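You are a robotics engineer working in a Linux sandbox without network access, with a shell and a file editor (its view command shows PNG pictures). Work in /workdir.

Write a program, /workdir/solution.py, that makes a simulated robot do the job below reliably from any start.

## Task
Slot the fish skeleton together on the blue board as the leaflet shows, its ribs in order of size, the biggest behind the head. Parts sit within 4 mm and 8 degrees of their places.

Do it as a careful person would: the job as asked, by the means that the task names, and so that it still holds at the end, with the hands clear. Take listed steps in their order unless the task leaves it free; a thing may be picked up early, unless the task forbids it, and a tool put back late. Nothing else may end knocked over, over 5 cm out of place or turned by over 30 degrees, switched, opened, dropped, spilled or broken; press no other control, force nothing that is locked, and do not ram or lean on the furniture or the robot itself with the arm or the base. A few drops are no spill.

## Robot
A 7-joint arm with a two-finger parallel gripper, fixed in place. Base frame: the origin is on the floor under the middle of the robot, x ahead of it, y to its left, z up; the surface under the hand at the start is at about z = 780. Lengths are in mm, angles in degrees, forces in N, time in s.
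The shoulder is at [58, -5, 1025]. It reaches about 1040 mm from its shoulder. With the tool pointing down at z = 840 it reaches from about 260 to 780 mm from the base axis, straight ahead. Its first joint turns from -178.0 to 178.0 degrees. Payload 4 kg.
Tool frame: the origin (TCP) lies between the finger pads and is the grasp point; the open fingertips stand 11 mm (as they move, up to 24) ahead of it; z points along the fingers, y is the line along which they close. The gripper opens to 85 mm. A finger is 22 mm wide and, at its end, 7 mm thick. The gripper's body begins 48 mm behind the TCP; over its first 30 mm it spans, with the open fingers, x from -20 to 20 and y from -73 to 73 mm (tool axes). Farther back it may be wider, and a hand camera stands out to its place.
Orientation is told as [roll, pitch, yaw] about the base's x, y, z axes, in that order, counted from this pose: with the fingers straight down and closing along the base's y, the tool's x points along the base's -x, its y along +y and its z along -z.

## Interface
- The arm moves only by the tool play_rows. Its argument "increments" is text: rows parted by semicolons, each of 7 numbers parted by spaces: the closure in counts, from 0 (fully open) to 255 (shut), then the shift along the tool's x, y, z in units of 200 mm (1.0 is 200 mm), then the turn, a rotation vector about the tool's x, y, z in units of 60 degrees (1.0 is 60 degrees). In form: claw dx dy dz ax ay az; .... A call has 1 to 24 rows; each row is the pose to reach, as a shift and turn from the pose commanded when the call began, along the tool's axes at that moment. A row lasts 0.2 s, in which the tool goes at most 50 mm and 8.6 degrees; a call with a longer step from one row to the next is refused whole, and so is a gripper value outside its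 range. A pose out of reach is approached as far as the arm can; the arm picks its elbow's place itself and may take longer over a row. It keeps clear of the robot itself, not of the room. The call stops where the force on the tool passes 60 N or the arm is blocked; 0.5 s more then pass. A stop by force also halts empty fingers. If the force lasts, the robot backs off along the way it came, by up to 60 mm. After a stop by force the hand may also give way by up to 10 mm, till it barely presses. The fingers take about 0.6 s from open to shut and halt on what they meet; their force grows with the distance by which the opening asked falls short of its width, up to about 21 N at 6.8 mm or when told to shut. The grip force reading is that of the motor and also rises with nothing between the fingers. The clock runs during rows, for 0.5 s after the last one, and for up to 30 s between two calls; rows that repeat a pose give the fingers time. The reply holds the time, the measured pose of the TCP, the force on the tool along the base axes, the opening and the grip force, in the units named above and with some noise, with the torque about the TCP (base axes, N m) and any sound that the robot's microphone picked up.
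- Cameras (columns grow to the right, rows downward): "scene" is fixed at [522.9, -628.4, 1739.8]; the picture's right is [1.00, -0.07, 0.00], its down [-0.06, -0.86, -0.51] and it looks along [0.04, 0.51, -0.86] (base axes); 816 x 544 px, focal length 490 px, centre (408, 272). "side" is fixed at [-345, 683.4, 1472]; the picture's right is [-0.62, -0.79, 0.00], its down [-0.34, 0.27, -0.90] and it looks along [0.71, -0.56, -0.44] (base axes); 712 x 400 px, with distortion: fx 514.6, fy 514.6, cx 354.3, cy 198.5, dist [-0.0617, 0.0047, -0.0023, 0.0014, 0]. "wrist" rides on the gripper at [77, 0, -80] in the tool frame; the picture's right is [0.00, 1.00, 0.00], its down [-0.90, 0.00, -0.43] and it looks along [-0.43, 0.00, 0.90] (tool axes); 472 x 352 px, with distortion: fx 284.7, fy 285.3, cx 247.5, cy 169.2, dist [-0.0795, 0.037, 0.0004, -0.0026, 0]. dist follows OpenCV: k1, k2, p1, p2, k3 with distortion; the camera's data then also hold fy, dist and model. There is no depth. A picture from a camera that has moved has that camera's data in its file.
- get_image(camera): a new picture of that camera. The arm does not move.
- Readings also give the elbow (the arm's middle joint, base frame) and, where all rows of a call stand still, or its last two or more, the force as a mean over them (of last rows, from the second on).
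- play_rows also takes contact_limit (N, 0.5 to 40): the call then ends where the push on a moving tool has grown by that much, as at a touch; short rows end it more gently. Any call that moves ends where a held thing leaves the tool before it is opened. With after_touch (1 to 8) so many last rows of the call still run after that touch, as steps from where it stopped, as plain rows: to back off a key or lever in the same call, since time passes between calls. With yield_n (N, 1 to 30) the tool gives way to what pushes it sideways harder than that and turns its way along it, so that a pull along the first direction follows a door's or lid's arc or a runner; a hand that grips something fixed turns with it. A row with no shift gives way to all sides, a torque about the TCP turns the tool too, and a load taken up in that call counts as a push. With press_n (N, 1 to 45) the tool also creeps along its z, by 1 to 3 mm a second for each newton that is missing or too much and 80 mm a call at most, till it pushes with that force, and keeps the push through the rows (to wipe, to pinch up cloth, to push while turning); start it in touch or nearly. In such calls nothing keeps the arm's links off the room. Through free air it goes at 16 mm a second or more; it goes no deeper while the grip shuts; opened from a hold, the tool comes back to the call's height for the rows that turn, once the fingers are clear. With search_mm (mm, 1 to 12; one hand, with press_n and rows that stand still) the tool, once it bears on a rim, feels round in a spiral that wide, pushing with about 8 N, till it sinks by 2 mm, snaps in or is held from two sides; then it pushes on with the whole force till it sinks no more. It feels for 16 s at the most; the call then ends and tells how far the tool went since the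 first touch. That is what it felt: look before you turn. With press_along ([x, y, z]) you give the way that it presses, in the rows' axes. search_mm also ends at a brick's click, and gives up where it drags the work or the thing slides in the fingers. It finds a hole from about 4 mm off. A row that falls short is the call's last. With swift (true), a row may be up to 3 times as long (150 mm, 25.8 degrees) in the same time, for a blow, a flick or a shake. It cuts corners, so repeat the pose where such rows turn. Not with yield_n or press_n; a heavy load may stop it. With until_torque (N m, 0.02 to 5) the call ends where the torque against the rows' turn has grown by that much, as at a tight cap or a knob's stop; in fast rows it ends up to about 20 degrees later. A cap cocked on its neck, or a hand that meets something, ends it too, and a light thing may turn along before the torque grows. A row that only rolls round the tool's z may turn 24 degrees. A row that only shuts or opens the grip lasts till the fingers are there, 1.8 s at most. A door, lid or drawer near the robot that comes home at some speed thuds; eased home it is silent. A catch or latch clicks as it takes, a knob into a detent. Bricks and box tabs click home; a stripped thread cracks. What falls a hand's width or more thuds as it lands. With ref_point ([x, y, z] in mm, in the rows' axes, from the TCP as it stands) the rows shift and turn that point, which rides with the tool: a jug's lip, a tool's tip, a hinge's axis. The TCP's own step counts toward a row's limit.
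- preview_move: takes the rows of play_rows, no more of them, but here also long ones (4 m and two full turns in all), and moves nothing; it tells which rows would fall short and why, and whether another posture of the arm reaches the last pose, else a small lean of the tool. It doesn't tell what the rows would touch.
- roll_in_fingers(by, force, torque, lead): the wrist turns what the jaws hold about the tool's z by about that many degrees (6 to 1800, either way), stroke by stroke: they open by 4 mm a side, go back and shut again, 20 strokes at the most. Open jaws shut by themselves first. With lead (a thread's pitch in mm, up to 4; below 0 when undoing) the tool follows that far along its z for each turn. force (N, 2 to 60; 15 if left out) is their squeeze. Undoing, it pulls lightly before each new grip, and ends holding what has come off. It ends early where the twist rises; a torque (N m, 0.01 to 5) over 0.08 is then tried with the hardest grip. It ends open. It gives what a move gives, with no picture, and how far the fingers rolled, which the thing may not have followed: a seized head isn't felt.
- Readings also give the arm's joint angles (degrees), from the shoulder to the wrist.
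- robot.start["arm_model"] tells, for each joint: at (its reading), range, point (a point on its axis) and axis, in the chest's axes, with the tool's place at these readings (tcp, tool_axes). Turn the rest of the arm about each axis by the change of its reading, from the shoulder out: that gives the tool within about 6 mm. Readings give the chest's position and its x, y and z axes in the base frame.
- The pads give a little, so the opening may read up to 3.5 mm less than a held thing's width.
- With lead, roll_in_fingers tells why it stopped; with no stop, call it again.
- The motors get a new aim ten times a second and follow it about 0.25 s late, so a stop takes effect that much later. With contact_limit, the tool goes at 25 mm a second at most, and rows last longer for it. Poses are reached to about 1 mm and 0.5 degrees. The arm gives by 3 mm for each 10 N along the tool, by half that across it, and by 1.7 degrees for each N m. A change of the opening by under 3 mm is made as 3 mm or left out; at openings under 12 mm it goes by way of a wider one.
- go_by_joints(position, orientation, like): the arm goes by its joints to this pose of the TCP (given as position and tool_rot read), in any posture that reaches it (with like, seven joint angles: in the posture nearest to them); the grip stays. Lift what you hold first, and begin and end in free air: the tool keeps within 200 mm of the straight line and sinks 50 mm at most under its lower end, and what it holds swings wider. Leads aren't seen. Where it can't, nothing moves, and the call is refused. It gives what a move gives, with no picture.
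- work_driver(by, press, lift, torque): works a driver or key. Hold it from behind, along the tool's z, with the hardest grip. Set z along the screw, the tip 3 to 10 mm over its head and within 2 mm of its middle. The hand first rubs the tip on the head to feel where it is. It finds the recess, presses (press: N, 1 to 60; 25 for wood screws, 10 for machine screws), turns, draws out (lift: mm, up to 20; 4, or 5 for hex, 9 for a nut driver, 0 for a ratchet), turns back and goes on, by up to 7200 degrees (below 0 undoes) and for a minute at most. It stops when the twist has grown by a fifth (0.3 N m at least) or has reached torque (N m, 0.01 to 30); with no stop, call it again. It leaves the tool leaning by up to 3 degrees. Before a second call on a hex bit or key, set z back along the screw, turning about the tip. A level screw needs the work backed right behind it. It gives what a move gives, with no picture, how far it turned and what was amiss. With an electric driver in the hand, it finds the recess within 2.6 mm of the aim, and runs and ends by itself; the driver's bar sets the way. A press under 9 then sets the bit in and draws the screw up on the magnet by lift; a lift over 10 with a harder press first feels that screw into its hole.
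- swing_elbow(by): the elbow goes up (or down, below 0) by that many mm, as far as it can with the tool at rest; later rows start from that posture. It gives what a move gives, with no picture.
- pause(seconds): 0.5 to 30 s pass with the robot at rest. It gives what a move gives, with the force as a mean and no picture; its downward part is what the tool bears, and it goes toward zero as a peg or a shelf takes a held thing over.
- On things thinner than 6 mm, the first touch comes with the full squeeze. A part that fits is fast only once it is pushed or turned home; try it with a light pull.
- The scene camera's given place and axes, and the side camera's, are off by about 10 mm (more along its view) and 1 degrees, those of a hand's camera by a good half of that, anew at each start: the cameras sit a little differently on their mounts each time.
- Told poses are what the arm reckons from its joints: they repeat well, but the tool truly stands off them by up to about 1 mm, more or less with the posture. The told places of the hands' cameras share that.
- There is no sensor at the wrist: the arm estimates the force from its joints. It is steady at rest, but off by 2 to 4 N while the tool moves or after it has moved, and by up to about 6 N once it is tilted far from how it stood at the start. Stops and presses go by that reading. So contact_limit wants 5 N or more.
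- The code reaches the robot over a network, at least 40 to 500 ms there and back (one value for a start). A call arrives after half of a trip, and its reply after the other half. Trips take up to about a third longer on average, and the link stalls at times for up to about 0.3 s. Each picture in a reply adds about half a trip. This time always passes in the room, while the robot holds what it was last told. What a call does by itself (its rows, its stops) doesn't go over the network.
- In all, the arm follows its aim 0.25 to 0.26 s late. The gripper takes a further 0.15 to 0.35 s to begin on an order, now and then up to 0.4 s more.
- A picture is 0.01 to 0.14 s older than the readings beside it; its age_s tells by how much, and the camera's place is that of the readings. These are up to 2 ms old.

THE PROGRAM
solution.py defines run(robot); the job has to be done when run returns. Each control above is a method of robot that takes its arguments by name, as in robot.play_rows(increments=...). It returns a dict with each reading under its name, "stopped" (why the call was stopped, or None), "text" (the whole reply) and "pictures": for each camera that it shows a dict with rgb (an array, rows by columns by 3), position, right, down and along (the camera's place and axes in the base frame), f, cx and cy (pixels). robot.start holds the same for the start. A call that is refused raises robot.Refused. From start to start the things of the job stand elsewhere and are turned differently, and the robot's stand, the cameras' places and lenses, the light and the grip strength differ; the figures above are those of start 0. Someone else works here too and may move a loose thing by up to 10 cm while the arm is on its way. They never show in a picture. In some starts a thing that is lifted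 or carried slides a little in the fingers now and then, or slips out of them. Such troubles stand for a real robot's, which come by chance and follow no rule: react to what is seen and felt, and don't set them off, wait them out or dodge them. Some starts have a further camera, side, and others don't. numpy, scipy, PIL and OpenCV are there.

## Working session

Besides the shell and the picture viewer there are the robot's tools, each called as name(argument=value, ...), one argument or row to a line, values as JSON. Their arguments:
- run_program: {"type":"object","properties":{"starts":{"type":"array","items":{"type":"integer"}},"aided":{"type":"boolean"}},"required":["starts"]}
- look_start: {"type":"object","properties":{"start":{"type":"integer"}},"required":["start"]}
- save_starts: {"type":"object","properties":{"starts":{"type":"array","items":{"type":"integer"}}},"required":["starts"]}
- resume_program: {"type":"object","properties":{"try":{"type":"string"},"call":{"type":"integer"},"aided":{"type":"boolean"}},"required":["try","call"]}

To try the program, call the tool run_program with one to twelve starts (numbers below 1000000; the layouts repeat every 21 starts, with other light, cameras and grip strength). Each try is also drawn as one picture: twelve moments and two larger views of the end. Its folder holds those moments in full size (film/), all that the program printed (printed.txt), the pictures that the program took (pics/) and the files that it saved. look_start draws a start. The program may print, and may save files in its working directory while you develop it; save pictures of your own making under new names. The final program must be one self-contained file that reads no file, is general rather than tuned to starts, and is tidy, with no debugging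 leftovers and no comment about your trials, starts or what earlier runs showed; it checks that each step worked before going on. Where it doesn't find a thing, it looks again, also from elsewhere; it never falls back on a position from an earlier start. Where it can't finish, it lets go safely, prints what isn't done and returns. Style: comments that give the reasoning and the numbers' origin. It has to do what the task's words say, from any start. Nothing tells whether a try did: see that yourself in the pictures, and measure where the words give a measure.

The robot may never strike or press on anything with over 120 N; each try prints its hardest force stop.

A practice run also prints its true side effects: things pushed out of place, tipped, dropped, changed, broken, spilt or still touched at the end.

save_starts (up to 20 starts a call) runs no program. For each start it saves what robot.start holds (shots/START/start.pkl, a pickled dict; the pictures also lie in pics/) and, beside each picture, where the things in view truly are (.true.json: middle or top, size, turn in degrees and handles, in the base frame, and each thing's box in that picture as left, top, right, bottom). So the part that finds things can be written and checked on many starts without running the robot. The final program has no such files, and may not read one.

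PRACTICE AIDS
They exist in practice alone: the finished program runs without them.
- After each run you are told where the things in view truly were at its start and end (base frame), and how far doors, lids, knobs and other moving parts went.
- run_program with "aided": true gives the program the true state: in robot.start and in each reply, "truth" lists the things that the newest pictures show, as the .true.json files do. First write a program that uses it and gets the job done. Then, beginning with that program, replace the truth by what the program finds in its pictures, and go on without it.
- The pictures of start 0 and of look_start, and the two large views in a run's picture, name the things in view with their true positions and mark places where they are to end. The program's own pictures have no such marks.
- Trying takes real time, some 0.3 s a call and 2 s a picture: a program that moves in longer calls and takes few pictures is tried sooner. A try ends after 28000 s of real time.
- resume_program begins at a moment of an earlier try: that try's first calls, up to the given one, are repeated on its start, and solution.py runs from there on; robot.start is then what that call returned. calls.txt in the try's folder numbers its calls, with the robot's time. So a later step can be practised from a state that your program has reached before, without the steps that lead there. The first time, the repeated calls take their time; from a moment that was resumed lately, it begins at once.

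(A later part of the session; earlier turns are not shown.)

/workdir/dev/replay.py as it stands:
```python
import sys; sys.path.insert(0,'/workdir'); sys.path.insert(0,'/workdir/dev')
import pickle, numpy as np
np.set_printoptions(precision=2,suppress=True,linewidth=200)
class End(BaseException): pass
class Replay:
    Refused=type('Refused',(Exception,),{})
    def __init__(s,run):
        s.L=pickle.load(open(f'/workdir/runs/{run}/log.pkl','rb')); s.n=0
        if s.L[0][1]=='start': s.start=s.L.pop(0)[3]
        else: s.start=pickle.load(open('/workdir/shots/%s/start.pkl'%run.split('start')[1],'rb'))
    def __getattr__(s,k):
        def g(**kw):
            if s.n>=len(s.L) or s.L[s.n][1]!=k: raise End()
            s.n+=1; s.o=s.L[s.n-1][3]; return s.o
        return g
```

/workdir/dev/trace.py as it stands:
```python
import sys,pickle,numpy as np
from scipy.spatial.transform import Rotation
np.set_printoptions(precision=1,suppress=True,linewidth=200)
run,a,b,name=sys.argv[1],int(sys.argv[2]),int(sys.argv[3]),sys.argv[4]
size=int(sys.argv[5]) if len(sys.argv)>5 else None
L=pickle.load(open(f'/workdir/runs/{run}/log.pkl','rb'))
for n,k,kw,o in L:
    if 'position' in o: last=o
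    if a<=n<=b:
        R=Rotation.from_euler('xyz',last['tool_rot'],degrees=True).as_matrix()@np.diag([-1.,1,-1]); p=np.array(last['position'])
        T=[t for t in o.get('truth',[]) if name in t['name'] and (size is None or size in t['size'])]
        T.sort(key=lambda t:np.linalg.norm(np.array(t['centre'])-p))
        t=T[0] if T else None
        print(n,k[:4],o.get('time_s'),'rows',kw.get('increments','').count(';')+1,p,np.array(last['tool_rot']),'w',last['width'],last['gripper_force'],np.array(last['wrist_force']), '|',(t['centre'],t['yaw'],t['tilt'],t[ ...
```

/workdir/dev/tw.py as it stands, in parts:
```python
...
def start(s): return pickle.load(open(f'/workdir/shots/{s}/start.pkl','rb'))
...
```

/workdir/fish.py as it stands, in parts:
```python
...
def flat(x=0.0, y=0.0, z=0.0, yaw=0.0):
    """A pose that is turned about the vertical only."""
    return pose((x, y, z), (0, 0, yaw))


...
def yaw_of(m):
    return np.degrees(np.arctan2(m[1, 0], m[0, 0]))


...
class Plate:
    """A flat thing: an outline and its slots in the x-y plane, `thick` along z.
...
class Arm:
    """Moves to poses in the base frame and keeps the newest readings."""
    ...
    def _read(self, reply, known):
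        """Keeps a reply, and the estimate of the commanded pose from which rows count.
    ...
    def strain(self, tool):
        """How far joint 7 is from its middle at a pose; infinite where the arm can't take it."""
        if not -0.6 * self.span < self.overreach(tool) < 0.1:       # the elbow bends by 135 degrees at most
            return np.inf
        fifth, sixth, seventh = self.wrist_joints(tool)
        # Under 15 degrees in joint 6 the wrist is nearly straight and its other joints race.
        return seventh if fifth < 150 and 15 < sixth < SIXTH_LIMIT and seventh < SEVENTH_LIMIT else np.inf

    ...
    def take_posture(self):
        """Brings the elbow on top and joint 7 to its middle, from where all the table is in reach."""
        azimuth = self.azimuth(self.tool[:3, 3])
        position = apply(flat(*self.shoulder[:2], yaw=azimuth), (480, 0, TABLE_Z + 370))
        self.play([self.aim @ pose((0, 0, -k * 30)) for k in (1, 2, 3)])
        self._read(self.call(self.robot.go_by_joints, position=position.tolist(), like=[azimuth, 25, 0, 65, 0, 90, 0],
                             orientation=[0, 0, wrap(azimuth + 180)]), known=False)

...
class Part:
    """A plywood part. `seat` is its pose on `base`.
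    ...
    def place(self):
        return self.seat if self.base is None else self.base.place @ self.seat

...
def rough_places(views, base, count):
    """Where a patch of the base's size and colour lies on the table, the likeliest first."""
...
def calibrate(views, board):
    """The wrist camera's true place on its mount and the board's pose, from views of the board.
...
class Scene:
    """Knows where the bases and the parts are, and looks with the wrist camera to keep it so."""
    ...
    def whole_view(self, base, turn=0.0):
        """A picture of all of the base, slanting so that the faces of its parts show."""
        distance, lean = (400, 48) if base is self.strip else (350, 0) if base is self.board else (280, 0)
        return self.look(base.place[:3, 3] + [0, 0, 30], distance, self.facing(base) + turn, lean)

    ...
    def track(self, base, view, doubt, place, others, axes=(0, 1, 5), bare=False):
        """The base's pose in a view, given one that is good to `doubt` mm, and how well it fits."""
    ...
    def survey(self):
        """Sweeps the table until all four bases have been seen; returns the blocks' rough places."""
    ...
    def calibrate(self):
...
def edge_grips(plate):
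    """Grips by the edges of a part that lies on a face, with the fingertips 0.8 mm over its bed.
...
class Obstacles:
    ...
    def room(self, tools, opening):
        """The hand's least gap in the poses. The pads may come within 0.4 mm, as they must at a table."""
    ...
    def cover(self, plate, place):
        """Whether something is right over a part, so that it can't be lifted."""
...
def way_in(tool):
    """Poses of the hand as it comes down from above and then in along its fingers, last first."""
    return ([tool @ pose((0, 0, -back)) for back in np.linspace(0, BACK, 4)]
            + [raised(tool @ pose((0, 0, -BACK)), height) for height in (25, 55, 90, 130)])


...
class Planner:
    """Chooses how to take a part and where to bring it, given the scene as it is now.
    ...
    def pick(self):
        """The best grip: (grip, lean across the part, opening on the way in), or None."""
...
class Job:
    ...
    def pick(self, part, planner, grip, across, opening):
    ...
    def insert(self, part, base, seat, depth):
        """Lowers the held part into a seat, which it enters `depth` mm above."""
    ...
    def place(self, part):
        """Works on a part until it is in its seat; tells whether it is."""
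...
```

```bash
cd /workdir && python dev/trace.py 017_start12 298 305 rib 68 | cut -c1-220; echo; python dev/trace.py 016_start12 654 659 rib 68| cut -c1-220; echo; python dev/trace.py 016_start12 100 104 seaweed| cut -c1-220; echo; python dev/trace.py 017_start11 229 235 rib 131| cut -c1-220; echo;  python dev/trace.py 017_start11 255 268 rib 131| cut -c1-220; echo; grep -h "IN HAND" runs/015*/notes.txt runs/012*/notes.txt | cut -c1-120 | head -40
```

```text
298 play 643.5 rows 5 [570.3 291.5 858.6] [  0.1   0.  149.5] w 16.7 0.2 [ 0.5 -0.3  2. ] | ([570.0, 292.0, 819.0], -120.0, 0, [785.0, 853.0], array([-0.5, -0.3, 39.6]))
299 play 645.2 rows 2 [570.2 291.4 858.8] [  0.1   0.1 149.9] w 5.9 40.1 [ 0.1 -0.4  1.7] | ([570.0, 292.0, 819.0], -120.0, 0, [785.0, 853.0], array([-0.5, -0.5, 39.8]))
300 play 647.5 rows 7 [570.5 291.1 884.1] [  0.1   0.1 149.9] w 5.9 40.3 [ 0.3  0.2 -1.3] | ([570.0, 292.0, 830.0], -120.0, 0, [796.0, 864.0], array([-1. , -0.6, 54.1]))
301 play 651.9 rows 18 [ 582.3 -211.3 1041.5] [  0.1   0.1 179.7] w 5.9 40.7 [ 0.  -0.3 -0.5] | ([582.0, -211.0, 988.0], -90.0, 0, [954.0, 1022.0], array([-0.4, -0.4, 53.5]))
302 get_ None rows 1 [ 582.3 -211.3 1041.5] [  0.1   0.1 179.7] w 5.9 40.7 [ 0.  -0.3 -0.5] | ([582.0, -211.0, 988.0], -90.0, 0, [954.0, 1022.0], array([-0.4, -0.4, 53.5]))
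303 play 653.6 rows 2 [ 582.4 -209.7 1041.9] [  0.1   0.1 179.7] w 5.9 40.5 [ 0.  -0.7 -0.5] | ([582.0, -209.0, 988.0], -90.0, 0, [954.0, 1022.0], array([-0.5, -0.8, 53.9]))
304 play 655.3 rows 8 [ 582.2 -209.7 1017.2] [  0.1   0.1 179.7] w 0.0 33.7 [ 1.2 -1.   0.9] | ([582.0, -212.0, 889.0], -90.0, 39, [860.0, 917.0], array([ -0.4,   2.1, 128.2]))
305 play 657.0 rows 5 [ 582.4 -209.8 1053.6] [  0.1   0.2 179.7] w 0.0 33.7 [0.8 0.2 0.4] | ([582.0, -212.0, 889.0], -90.0, 39, [860.0, 917.0], array([ -1. ,   1.9, 164.6]))

654 play 1516.0 rows 13 [569.2 291.9 894.6] [  0.    0.  149.7] w 16.7 0.2 [ 0.6 -0.3  0.8] | ([569.0, 292.0, 819.0], -120.0, 0, [785.0, 853.0], array([-0.2,  0. , 75.6]))
655 play 1518.2 rows 5 [569.1 292.1 859.4] [  0.    0.  149.7] w 16.7 0.1 [ 1.1 -1.   1.5] | ([569.0, 292.0, 819.0], -120.0, 0, [785.0, 853.0], array([-0. ,  0.1, 40.4]))
656 play 1519.9 rows 2 [569.1 292.  859.5] [  0.    0.  149.6] w 5.9 40.4 [ 1.3 -0.8  1.3] | ([569.0, 292.0, 819.0], -120.0, 1, [785.0, 853.0], array([-0.1,  0.1, 40.5]))
657 play 1522.1 rows 7 [568.9 291.5 884.6] [  0.    0.  149.6] w 5.9 40.5 [2.  0.1 0. ] | ([569.0, 292.0, 844.0], -120.0, 0, [810.0, 878.0], array([-0.2, -0.5, 40.6]))
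658 play 1524.7 rows 18 [ 573.5  107.2 1042.1] [ -0.3  -0.1 161.1] w 0.0 33.6 [1.7 1.9 0.3] | ([572.0, 191.0, 832.0], -114.0, 1, [798.0, 866.0], array([-28.2, -77.7, 210.6]))
659 play 1526.0 rows 3 [ 573.5  107.2 1042.2] [ -0.3  -0.1 161.1] w 0.0 33.5 [1.4 1.1 0.8] | ([588.0, 229.0, 801.0], 64.0, 90, [798.0, 804.0], array([ -25.3, -118.7,  241.9]))

100 play 228.5 rows 5 [ 589.7 -517.1  857.3] [-4.7  3.9 52. ] w 18.7 0.1 [-0.3 -0.7 -0.5] | ([591.0, -519.0, 821.0], -128.0, 0, [785.0, 857.0], array([-1.8,  0.8, 36.3]))
101 play 230.2 rows 2 [ 589.2 -516.8  856.7] [-4.5  4.  52.1] w 5.9 40.8 [ 0.9 -2.2 -0.8] | ([591.0, -519.0, 821.0], -127.0, 4, [785.0, 857.0], array([-1.9,  0. , 35.8]))
102 play 232.3 rows 7 [ 586.5 -515.6  882. ] [-4.7  3.9 52. ] w 5.9 40.1 [-0.2 -1.6 -0.8] | ([589.0, -518.0, 846.0], -128.0, 5, [810.0, 883.0], array([-2.1, -0.5, 36.1]))
103 play 237.0 rows 18 [ 634.5  -25.  1016.4] [ 0.   4.  89.7] w 0.0 33.4 [ 0.1 -0.2  0.2] | ([689.0, -16.0, 787.0], -98.0, 92, [780.0, 794.0], array([-25.3, -54.5, 228.2]))
104 play 238.4 rows 3 [ 634.5  -25.2 1016.4] [ 0.   4.  89.7] w 0.0 33.2 [ 0.2 -0.4  0. ] | ([688.0, -17.0, 783.0], -101.0, 90, [780.0, 786.0], array([-24.7, -53.5, 232.2]))

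229 play 490.5 rows 8 [ 523.  -377.3  804.8] [ -0.3 -41.9  60.1] w 64.0 0.2 [ 0.9  3.5 -0.4] | ([525.0, -375.0, 783.0], 56.0, 90, [780.0, 786.0], array([12.3, -0.5, 18.2]))
230 play 492.9 rows 8 [ 522.8 -378.   800.7] [ -0.2 -41.8  60. ] w 64.5 0.4 [1.4 4.1 1.7] | ([525.0, -375.0, 783.0], 56.0, 90, [780.0, 786.0], array([ 9. , -0.4, 15.7]))
231 play 493.9 rows 2 [ 521.1 -378.7  802.4] [  0.3 -42.2  59.4] w 64.0 0.1 [ 1.4  4.3 -0.9] | ([525.0, -375.0, 783.0], 56.0, 90, [780.0, 786.0], array([ 9.2, -1.6, 17.8]))
232 play 495.8 rows 2 [ 521.1 -378.7  802.4] [  0.2 -42.2  59.4] w 54.8 25.9 [ 1.2  4.3 -1.1] | ([524.0, -374.0, 783.0], 147.0, 90, [780.0, 786.0], array([ 8.9, -0.2, 18.1]))
233 play 497.8 rows 7 [ 521.1 -378.9  828.1] [  0.2 -42.2  59.4] w 54.8 25.7 [ 0.8  3.2 -2.5] | ([524.0, -374.0, 808.0], 154.0, 90, [805.0, 811.0], array([ 9.3, -0.1, 18.7]))
234 play 499.5 rows 24 [ 521.8 -379.   960.8] [  0.4 -42.4  59.3] w 0.0 21.1 [ 1.4  3.5 -1.3] | ([525.0, -372.0, 783.0], 56.0, 90, [780.0, 786.0], array([114.2,  -0.1, 136.5]))
235 play 500.9 rows 4 [ 509.6 -399.7  987.1] [  0.4 -42.5  59.3] w 0.0 21.0 [ 1.5  4.4 -1.9] | ([525.0, -372.0, 783.0], 56.0, 90, [780.0, 786.0], array([114.5,  -0.3, 171.9]))

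255 play 551.6 rows 9 [ 522.4 -374.9  800.5] [  0.2 -42.   56.9] w 64.5 0.0 [1.4 3.2 1.7] | ([525.0, -372.0, 783.0], 56.0, 90, [780.0, 786.0], array([ 8.8, -0.6, 15.6]))
256 play 552.6 rows 2 [ 521.8 -375.7  802.7] [ -0.5 -42.   57.3] w 64.5 0.1 [2.2 3.8 0. ] | ([525.0, -372.0, 783.0], 56.0, 90, [780.0, 786.0], array([ 9.6, -0.5, 17.9]))
257 play 554.5 rows 2 [ 521.7 -375.7  802.7] [ -0.5 -42.   57.3] w 54.8 25.9 [2.2 3.8 0.1] | ([525.0, -371.0, 783.0], -36.0, 90, [780.0, 786.0], array([ 8.9, -0.1, 18.5]))
258 play 556.5 rows 7 [ 521.8 -376.1  828.3] [ -0.5 -42.   57.3] w 54.8 26.1 [ 1.4  4.  -1.5] | ([525.0, -372.0, 809.0], -39.0, 90, [806.0, 812.0], array([ 9.1, -0.3, 17.8]))
259 play 562.0 rows 24 [ 552.1 -157.8 1039.7] [-43.1  -0.9 164. ] w 54.8 25.6 [ 1.8  3.1 -0.9] | ([564.0, -148.0, 1026.0], 21.0, 61, [975.0, 1078.0], array([ 9. , -0. , 18.6]))
260 play 566.4 rows 19 [ 583.1   59.8 1039.7] [ -0.4  48.1 -90.3] w 54.8 25.4 [ 2.8  1.5 -1.7] | ([583.0, 79.0, 1034.0], 90.0, 0, [969.0, 1100.0], array([ 8.6, -0.1, 18.1]))
261 swin 568.2 rows 1 [ 583.2   60.2 1040.2] [  0.2  48.  -89.8] w 54.8 25.7 [ 1.3  2.4 -3.4] | ([583.0, 80.0, 1035.0], 90.0, 0, [969.0, 1100.0], array([ 9.4, -0.2, 18.2]))
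262 get_ None rows 1 [ 583.2   60.2 1040.2] [  0.2  48.  -89.8] w 54.8 25.7 [ 1.3  2.4 -3.4] | ([583.0, 80.0, 1035.0], 90.0, 0, [969.0, 1100.0], array([ 9.4, -0.2, 18.2]))
263 play 569.5 rows 2 [ 583.2   60.  1040. ] [  0.2  48.  -89.8] w 54.8 25.8 [ 1.4  2.5 -3.4] | ([583.0, 80.0, 1035.0], 90.0, 0, [969.0, 1100.0], array([ 9.7, -0.2, 18.2]))
264 play 572.4 rows 8 [583.   60.2 980.3] [  0.1  48.  -89.8] w 54.8 25.7 [ 1.5  2.8 -0.4] | ([583.0, 80.0, 975.0], 90.0, 0, [909.0, 1041.0], array([ 9.3,  0. , 18.3]))
265 get_ None rows 1 [583.   60.2 980.3] [  0.1  48.  -89.8] w 54.8 25.7 [ 1.5  2.8 -0.4] | ([583.0, 80.0, 975.0], 90.0, 0, [909.0, 1041.0], array([ 9.3,  0. , 18.3]))
266 play 573.7 rows 2 [583.4  60.1 977.3] [  0.2  48.  -89.8] w 54.8 25.9 [ 1.5  4.2 -0.2] | ([583.0, 80.0, 972.0], 90.0, 0, [906.0, 1038.0], array([ 9.4, -0.4, 18.3]))
267 play 577.9 rows 18 [583.2  60.  956.3] [  0.2  48.  -89.8] w 54.8 25.7 [ 1.5  2.5 -0.3] | ([583.0, 80.0, 951.0], 90.0, 0, [885.0, 1016.0], array([ 9.4, -0.2, 18.4]))
268 play 583.3 rows 24 [582.4  59.8 908.4] [  0.1  48.  -89.8] w 54.8 26.1 [ 1.7  2.7 -0.6] | ([582.0, 79.0, 903.0], 90.0, 0, [837.0, 968.0], array([ 8.8, -0.4, 17.9]))

   [105] TRUTH IN HAND plywood seaweed [ 1.01  0.74 36.3 ] -> [ 2.82 -0.2  47.72] yaw -90.0 tilt 1
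   [134] TRUTH IN HAND plywood seaweed [ 2.82 -0.2  47.72] -> [ 2.51 -0.23 45.04] yaw -91.0 tilt 3
   [169] TRUTH IN HAND fish rib 140 [-1.04 -0.32 74.3 ] -> [-1.31  0.12 78.99] yaw -91.0 tilt 0
   [253] TRUTH IN HAND fish rib 104 [ 0.5 -1.1 55.9] -> [ 0.27 -0.6  60.8 ] yaw -91.0 tilt 0
   [113] TRUTH IN HAND plywood seaweed [-4.   -0.12 36.06] -> [-1.94 -0.04 33.21] yaw -90.0 tilt 5
   [204] TRUTH IN HAND fish rib 113 [-0.22 -0.47 59.7 ] -> [ 0.3  -0.21 63.9 ] yaw -90.0 tilt 0
   [243] TRUTH IN HAND fish rib 95 [-0.07 -0.21 52.1 ] -> [ 0.1  0.1 56.2] yaw -90.0 tilt 0
   [246] TRUTH IN HAND fish rib 95 [ 0.1  0.1 56.2] -> [-0.2  -0.49 60.2 ] yaw -90.0 tilt 0
   [301] TRUTH IN HAND fish rib 68 [ 0.15  0.11 38.9 ] -> [ 0.25 -0.07 41.6 ] yaw -90.0 tilt 0
   [46] TRUTH IN HAND forked prop [-1.51  0.26 37.77] -> [-1.51  0.39 43.17] yaw -79.0 tilt 0
   [67] TRUTH IN HAND forked prop [-1.16  0.68 37.9 ] -> [-1.    0.43 40.9 ] yaw -90.0 tilt 0
   [182] TRUTH IN HAND fish rib 122 [-0.31 -1.   64.2 ] -> [-1.86  0.12 74.7 ] yaw -91.0 tilt 0
   [86] TRUTH IN HAND plywood seaweed [ 0.25 -0.91 35.6 ] -> [ 0.77 -1.1  39.  ] yaw -90.0 tilt 0
   [228] TRUTH IN HAND fish rib 104 [-12.03  -1.36  54.27] -> [-12.1    1.01  54.91] yaw -90.0 tilt 0grep: runs/012*/notes.txt: No such file or directory
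```

```bash
cd /workdir && cat > dev/r1.py <<'E'
from replay import *
import fish,sys
from fish import *
r=Replay(sys.argv[1]); job=Job(r); fish.note=lambda *a:print(*a) if 'elbow' not in a[0] and '->' not in a[0] else None
sc=job.scene; job.arm.take_posture(); places=sc.survey(); print('strip',sc.strip.place[:3,3],yaw_of(sc.strip.place),[ (p[:2,3],yaw_of(p)) for p in places]); sc.calibrate()
v=sc.whole_view(sc.strip)
cv2.imwrite('/workdir/tmp.png',cv2.resize(v.rgb[...,::-1],None,fx=2,fy=2))
for d in (14,20,28):
  for flip in (0,180):
    p,q=sc.track(sc.strip,v,d,sc.strip.place@flat(yaw=flip),[]); print(d,flip,p[:2,3],yaw_of(p),q)
print([(p[:2,3],yaw_of(p)) for p in rough_places([v],sc.strip,2)])
E
cd dev && python r1.py 017_start9
```

```text
strip [760.  20. 798.] 100.0 [(array([ 645., -400.]), np.float64(125.00000000000001)), (array([510., 305.]), np.float64(70.0))]
calibrated [ 2.45 -3.78  0.9 ] [-0.03  0.69  0.78] [582.28 -49.77 797.94] 90.0511248631153 0.9880952380952381
14 0 [761.72  12.66] 98.90695803899699 0.41293507427949205
14 180 [762.57   7.69] -81.10584855231303 0.39660383987212955
20 0 [761.72  12.65] 98.9068063613774 0.41293372242861753
20 180 [762.7    7.12] -81.10310529657694 0.9372363672983293
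28 0 [762.69   6.77] 98.89822520120413 0.5210340031029088
28 180 [762.7    7.12] -81.10315141417107 0.9372363578444877
[(array([760.,   5.]), np.float64(100.0)), (array([740., 125.]), np.float64(100.0))]
```

View /workdir/tmp.png

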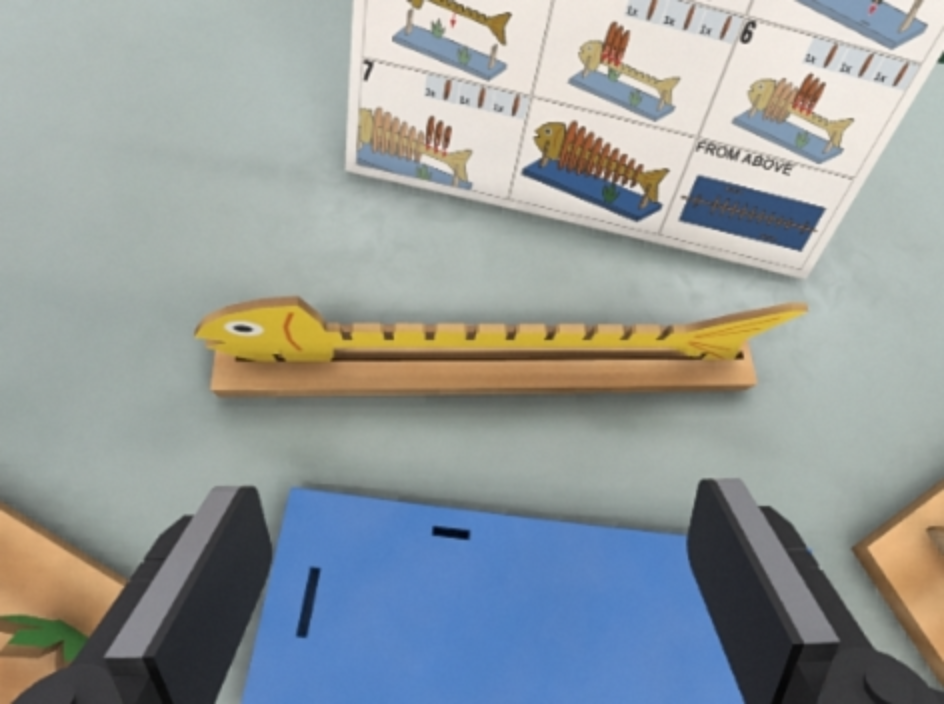

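```bash
cd /workdir && cat > dev/state.py <<'E'
"""Saving and restoring what the Scene believes."""
import pickle,sys
import numpy as np
def dump(scene,path,extra=None):
    B=scene.bases+[scene.table]
    import fish
    plates=[fish.PROP,fish.WEED,fish.SPINE,*fish.RIBS]
    pickle.dump(dict(bases=[b.place for b in scene.bases],table=scene.table.plate.outline,mount=scene.mount,start={k:v for k,v in scene.robot.start.items() if k!='pictures'},reply={k:v for k,v in scene.arm.reply.items() if k!='pictures'},
        parts=[(p.name,plates.index(p.plate),None if p.base is None else B.index(p.base),p.seat) for p in scene.parts],held=scene.parts.index(scene.held) if scene.held else None,extra=extra),open(path,'wb'))
def load(path):
    import fish
    d=pickle.load(open(path,'rb'))
    class R: start=d['start']
    arm=fish.Arm(R); arm._read(d['reply'],False); sc=fish.Scene(R,arm); B=sc.bases+[sc.table]
    plates=[fish.PROP,fish.WEED,fish.SPINE,*fish.RIBS]
    for b,m in zip(sc.bases,d['bases']): b.place=m; b.parts=[]
    sc.table.plate=fish.Plate([d['table']],2,fish.TABLE,fish.TABLE,fish.flat(z=779)); sc.mount=d['mount']
    sc.parts=[fish.Part(n,plates[k],None if b is None else B[b],seat) for n,k,b,seat in d['parts']]
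    sc.held=None if d['held'] is None else sc.parts[d['held']]
    return sc,d['extra']
E
cat > dev/r2.py <<'E'
from replay import *
import fish,sys,state,os
from fish import *
run=sys.argv[1]; r=Replay(run); job=Job(r); os.makedirs('/workdir/states',exist_ok=True)
init=Planner.__init__
def hook(self,scene,part,due,random=None):
    if part.base is scene.table:
        state.dump(scene,'/workdir/states/%s_%d.pkl'%(run,r.n),scene.parts.index(part)); print('saved',r.n,part.name,flush=True)
        if r.n>=int(sys.argv[2]): raise End()
    init(self,scene,part,due,random)
Planner.__init__=hook
try: job.run()
except End: print('end',r.n)
E
cd dev && (python r2.py 017_start12 320 & python r2.py 017_start19 360; wait); ls ../states
```

```text
saved 67 prop
saved 93 prop
saved 314 rib 5
saved 325 rib 9
end 325
saved 338 rib 5
saved 364 rib 5
end 364
017_start12_325.pkl
017_start19_314.pkl
017_start19_338.pkl
017_start19_364.pkl
017_start19_67.pkl
017_start19_93.pkl
```

```bash
cd /workdir && cat > dev/t2.py <<'E'
import sys; sys.path.insert(0,'/workdir')
import fish,state,time
from fish import *
np.set_printoptions(precision=2,suppress=True,linewidth=200)
fish.note=print
for f in sys.argv[1:]:
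    sc,k=state.load('/workdir/states/%s.pkl'%f); part=sc.parts[k]; pl=Planner(sc,part,True)
    print(f,part.name,part.middle,part.place[:3,2],part.place[:3,1],'cover',pl.obstacles.cover(part.plate,part.place))
    t=time.time(); p=pl.pick(); print('pick',p is not None,'%.1fs'%(time.time()-t))
    if p is None:
        for g in edge_grips(part.plate):
            tool=part.place@g.tool
            if tool[2,2]<-0.5 and sc.arm.strain(tool)<np.inf: print(g.cost,tool[:3,2],[round(float(pl.obstacles.room([t],g.opening+3)),1) for t in way_in(tool)])
E
cd dev && python t2.py 017_start12_325 017_start19_314 | head -50
```

```text
017_start12_325 rib 9 [ 580.71 -211.61  888.85] [0.   0.63 0.77] [ 0.02  0.77 -0.63] cover True
pick False 0.0s
1.25 [ 0.01  0.43 -0.9 ] [8.0, 8.0, 8.0, 8.0, 8.0, 8.0, 8.0, 8.0]
1.25 [ 0.01  0.43 -0.9 ] [8.0, 8.0, 8.0, 8.0, 8.0, 8.0, 8.0, 8.0]
2.1 [ 0.01  0.15 -0.99] [8.0, 8.0, 8.0, 8.0, 8.0, 8.0, 8.0, 8.0]
2.1 [ 0.01  0.15 -0.99] [8.0, 8.0, 8.0, 8.0, 8.0, 8.0, 8.0, 8.0]
2.6 [ 0.01 -0.02 -1.  ] [8.0, 8.0, 8.0, 8.0, 8.0, 8.0, 8.0, 8.0]
2.6 [ 0.01 -0.02 -1.  ] [8.0, 8.0, 8.0, 8.0, 8.0, 8.0, 8.0, 8.0]
3.25 [ 0.01  0.43 -0.9 ] [8.0, 8.0, 8.0, 8.0, 8.0, 8.0, 8.0, 8.0]
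3.25 [ 0.01  0.43 -0.9 ] [8.0, 8.0, 8.0, 8.0, 8.0, 8.0, 8.0, 8.0]
4.1 [ 0.01  0.15 -0.99] [8.0, 8.0, 8.0, 8.0, 8.0, 8.0, 8.0, 8.0]
4.1 [ 0.01  0.15 -0.99] [8.0, 8.0, 8.0, 8.0, 8.0, 8.0, 8.0, 8.0]
4.6 [ 0.01 -0.02 -1.  ] [8.0, 8.0, 8.0, 8.0, 8.0, 8.0, 8.0, 8.0]
4.6 [ 0.01 -0.02 -1.  ] [8.0, 8.0, 8.0, 8.0, 8.0, 8.0, 8.0, 8.0]
3.25 [ 0.01  0.43 -0.9 ] [6.7, 8.0, 8.0, 8.0, 8.0, 8.0, 8.0, 8.0]
3.25 [ 0.01  0.43 -0.9 ] [6.7, 8.0, 8.0, 8.0, 8.0, 8.0, 8.0, 8.0]
4.1 [ 0.01  0.15 -0.99] [8.0, 8.0, 8.0, 8.0, 8.0, 8.0, 8.0, 8.0]
4.1 [ 0.01  0.15 -0.99] [8.0, 8.0, 8.0, 8.0, 8.0, 8.0, 8.0, 8.0]
4.6 [ 0.01 -0.02 -1.  ] [8.0, 8.0, 8.0, 8.0, 8.0, 8.0, 8.0, 8.0]
4.6 [ 0.01 -0.02 -1.  ] [8.0, 8.0, 8.0, 8.0, 8.0, 8.0, 8.0, 8.0]
017_start19_314 rib 5 [634.6   26.63 801.  ] [ 0.81  0.59 -0.  ] [ 0.  0. -1.] cover True
pick False 0.0s
0.0 [ 0. -0. -1.] [0.0, 0.0, 0.0, 0.0, 0.0, 0.0, 7.4, 8.0]
0.0 [ 0. -0. -1.] [0.0, 0.0, 0.0, 0.0, 0.0, 0.0, 7.4, 8.0]
1.25 [-0.34 -0.25 -0.91] [0.0, 0.0, 0.0, 1.1, 3.4, 8.0, 8.0, 8.0]
1.25 [-0.34 -0.25 -0.91] [0.0, 0.0, 0.0, 1.1, 3.4, 8.0, 8.0, 8.0]
1.25 [ 0.34  0.25 -0.91] [0.0, 0.0, 0.0, 0.0, 0.0, 0.0, 2.6, 8.0]
1.25 [ 0.34  0.25 -0.91] [0.0, 0.0, 0.0, 0.0, 0.0, 0.0, 2.6, 8.0]
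2.1 [ 0.54  0.4  -0.74] [0.0, 0.0, 0.0, 0.0, 0.0, 0.0, 2.6, 8.0]
2.1 [ 0.54  0.4  -0.74] [0.0, 0.0, 0.0, 0.0, 0.0, 0.0, 2.6, 8.0]
2.6 [ 0.64  0.47 -0.62] [0.0, 0.0, 0.0, 0.0, 0.0, 0.0, 2.6, 8.0]
2.0 [ 0. -0. -1.] [0.0, 0.0, 0.0, 0.0, 0.0, 3.6, 8.0, 8.0]
2.0 [ 0. -0. -1.] [0.0, 0.0, 0.0, 0.0, 0.0, 3.6, 8.0, 8.0]
3.25 [-0.34 -0.25 -0.91] [0.0, 0.0, 2.6, 2.6, 5.9, 8.0, 8.0, 8.0]
3.25 [-0.34 -0.25 -0.91] [0.0, 0.0, 2.6, 2.6, 5.9, 8.0, 8.0, 8.0]
3.25 [ 0.34  0.25 -0.91] [0.0, 0.0, 0.0, 0.0, 0.0, 0.0, 6.7, 8.0]
3.25 [ 0.34  0.25 -0.91] [0.0, 0.0, 0.0, 0.0, 0.0, 0.0, 6.7, 8.0]
4.1 [ 0.54  0.4  -0.74] [0.0, 0.0, 0.0, 0.0, 0.0, 0.0, 2.6, 8.0]
4.1 [ 0.54  0.4  -0.74] [0.0, 0.0, 0.0, 0.0, 0.0, 0.0, 2.6, 8.0]
4.6 [ 0.64  0.47 -0.62] [0.0, 0.0, 0.0, 0.0, 0.0, 0.0, 0.0, 8.0]
2.0 [ 0. -0. -1.] [0.0, 0.0, 0.0, 0.0, 0.0, 0.0, 3.2, 8.0]
2.0 [ 0. -0. -1.] [0.0, 0.0, 0.0, 0.0, 0.0, 0.0, 3.2, 8.0]
3.25 [-0.34 -0.25 -0.91] [0.0, 0.0, 0.0, 0.0, 0.0, 2.6, 8.0, 8.0]
3.25 [-0.34 -0.25 -0.91] [0.0, 0.0, 0.0, 0.0, 0.0, 2.6, 8.0, 8.0]
3.25 [ 0.34  0.25 -0.91] [0.0, 0.0, 0.0, 0.0, 0.0, 0.0, 3.3, 8.0]
3.25 [ 0.34  0.25 -0.91] [0.0, 0.0, 0.0, 0.0, 0.0, 0.0, 3.3, 8.0]
4.1 [ 0.54  0.4  -0.74] [0.0, 0.0, 0.0, 0.0, 0.0, 0.0, 2.6, 8.0]
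4.1 [ 0.54  0.4  -0.74] [0.0, 0.0, 0.0, 0.0, 0.0, 0.0, 2.6, 8.0]
4.6 [ 0.64  0.47 -0.62] [0.0, 0.0, 0.0, 0.0, 0.0, 0.0, 2.6, 8.0]
```

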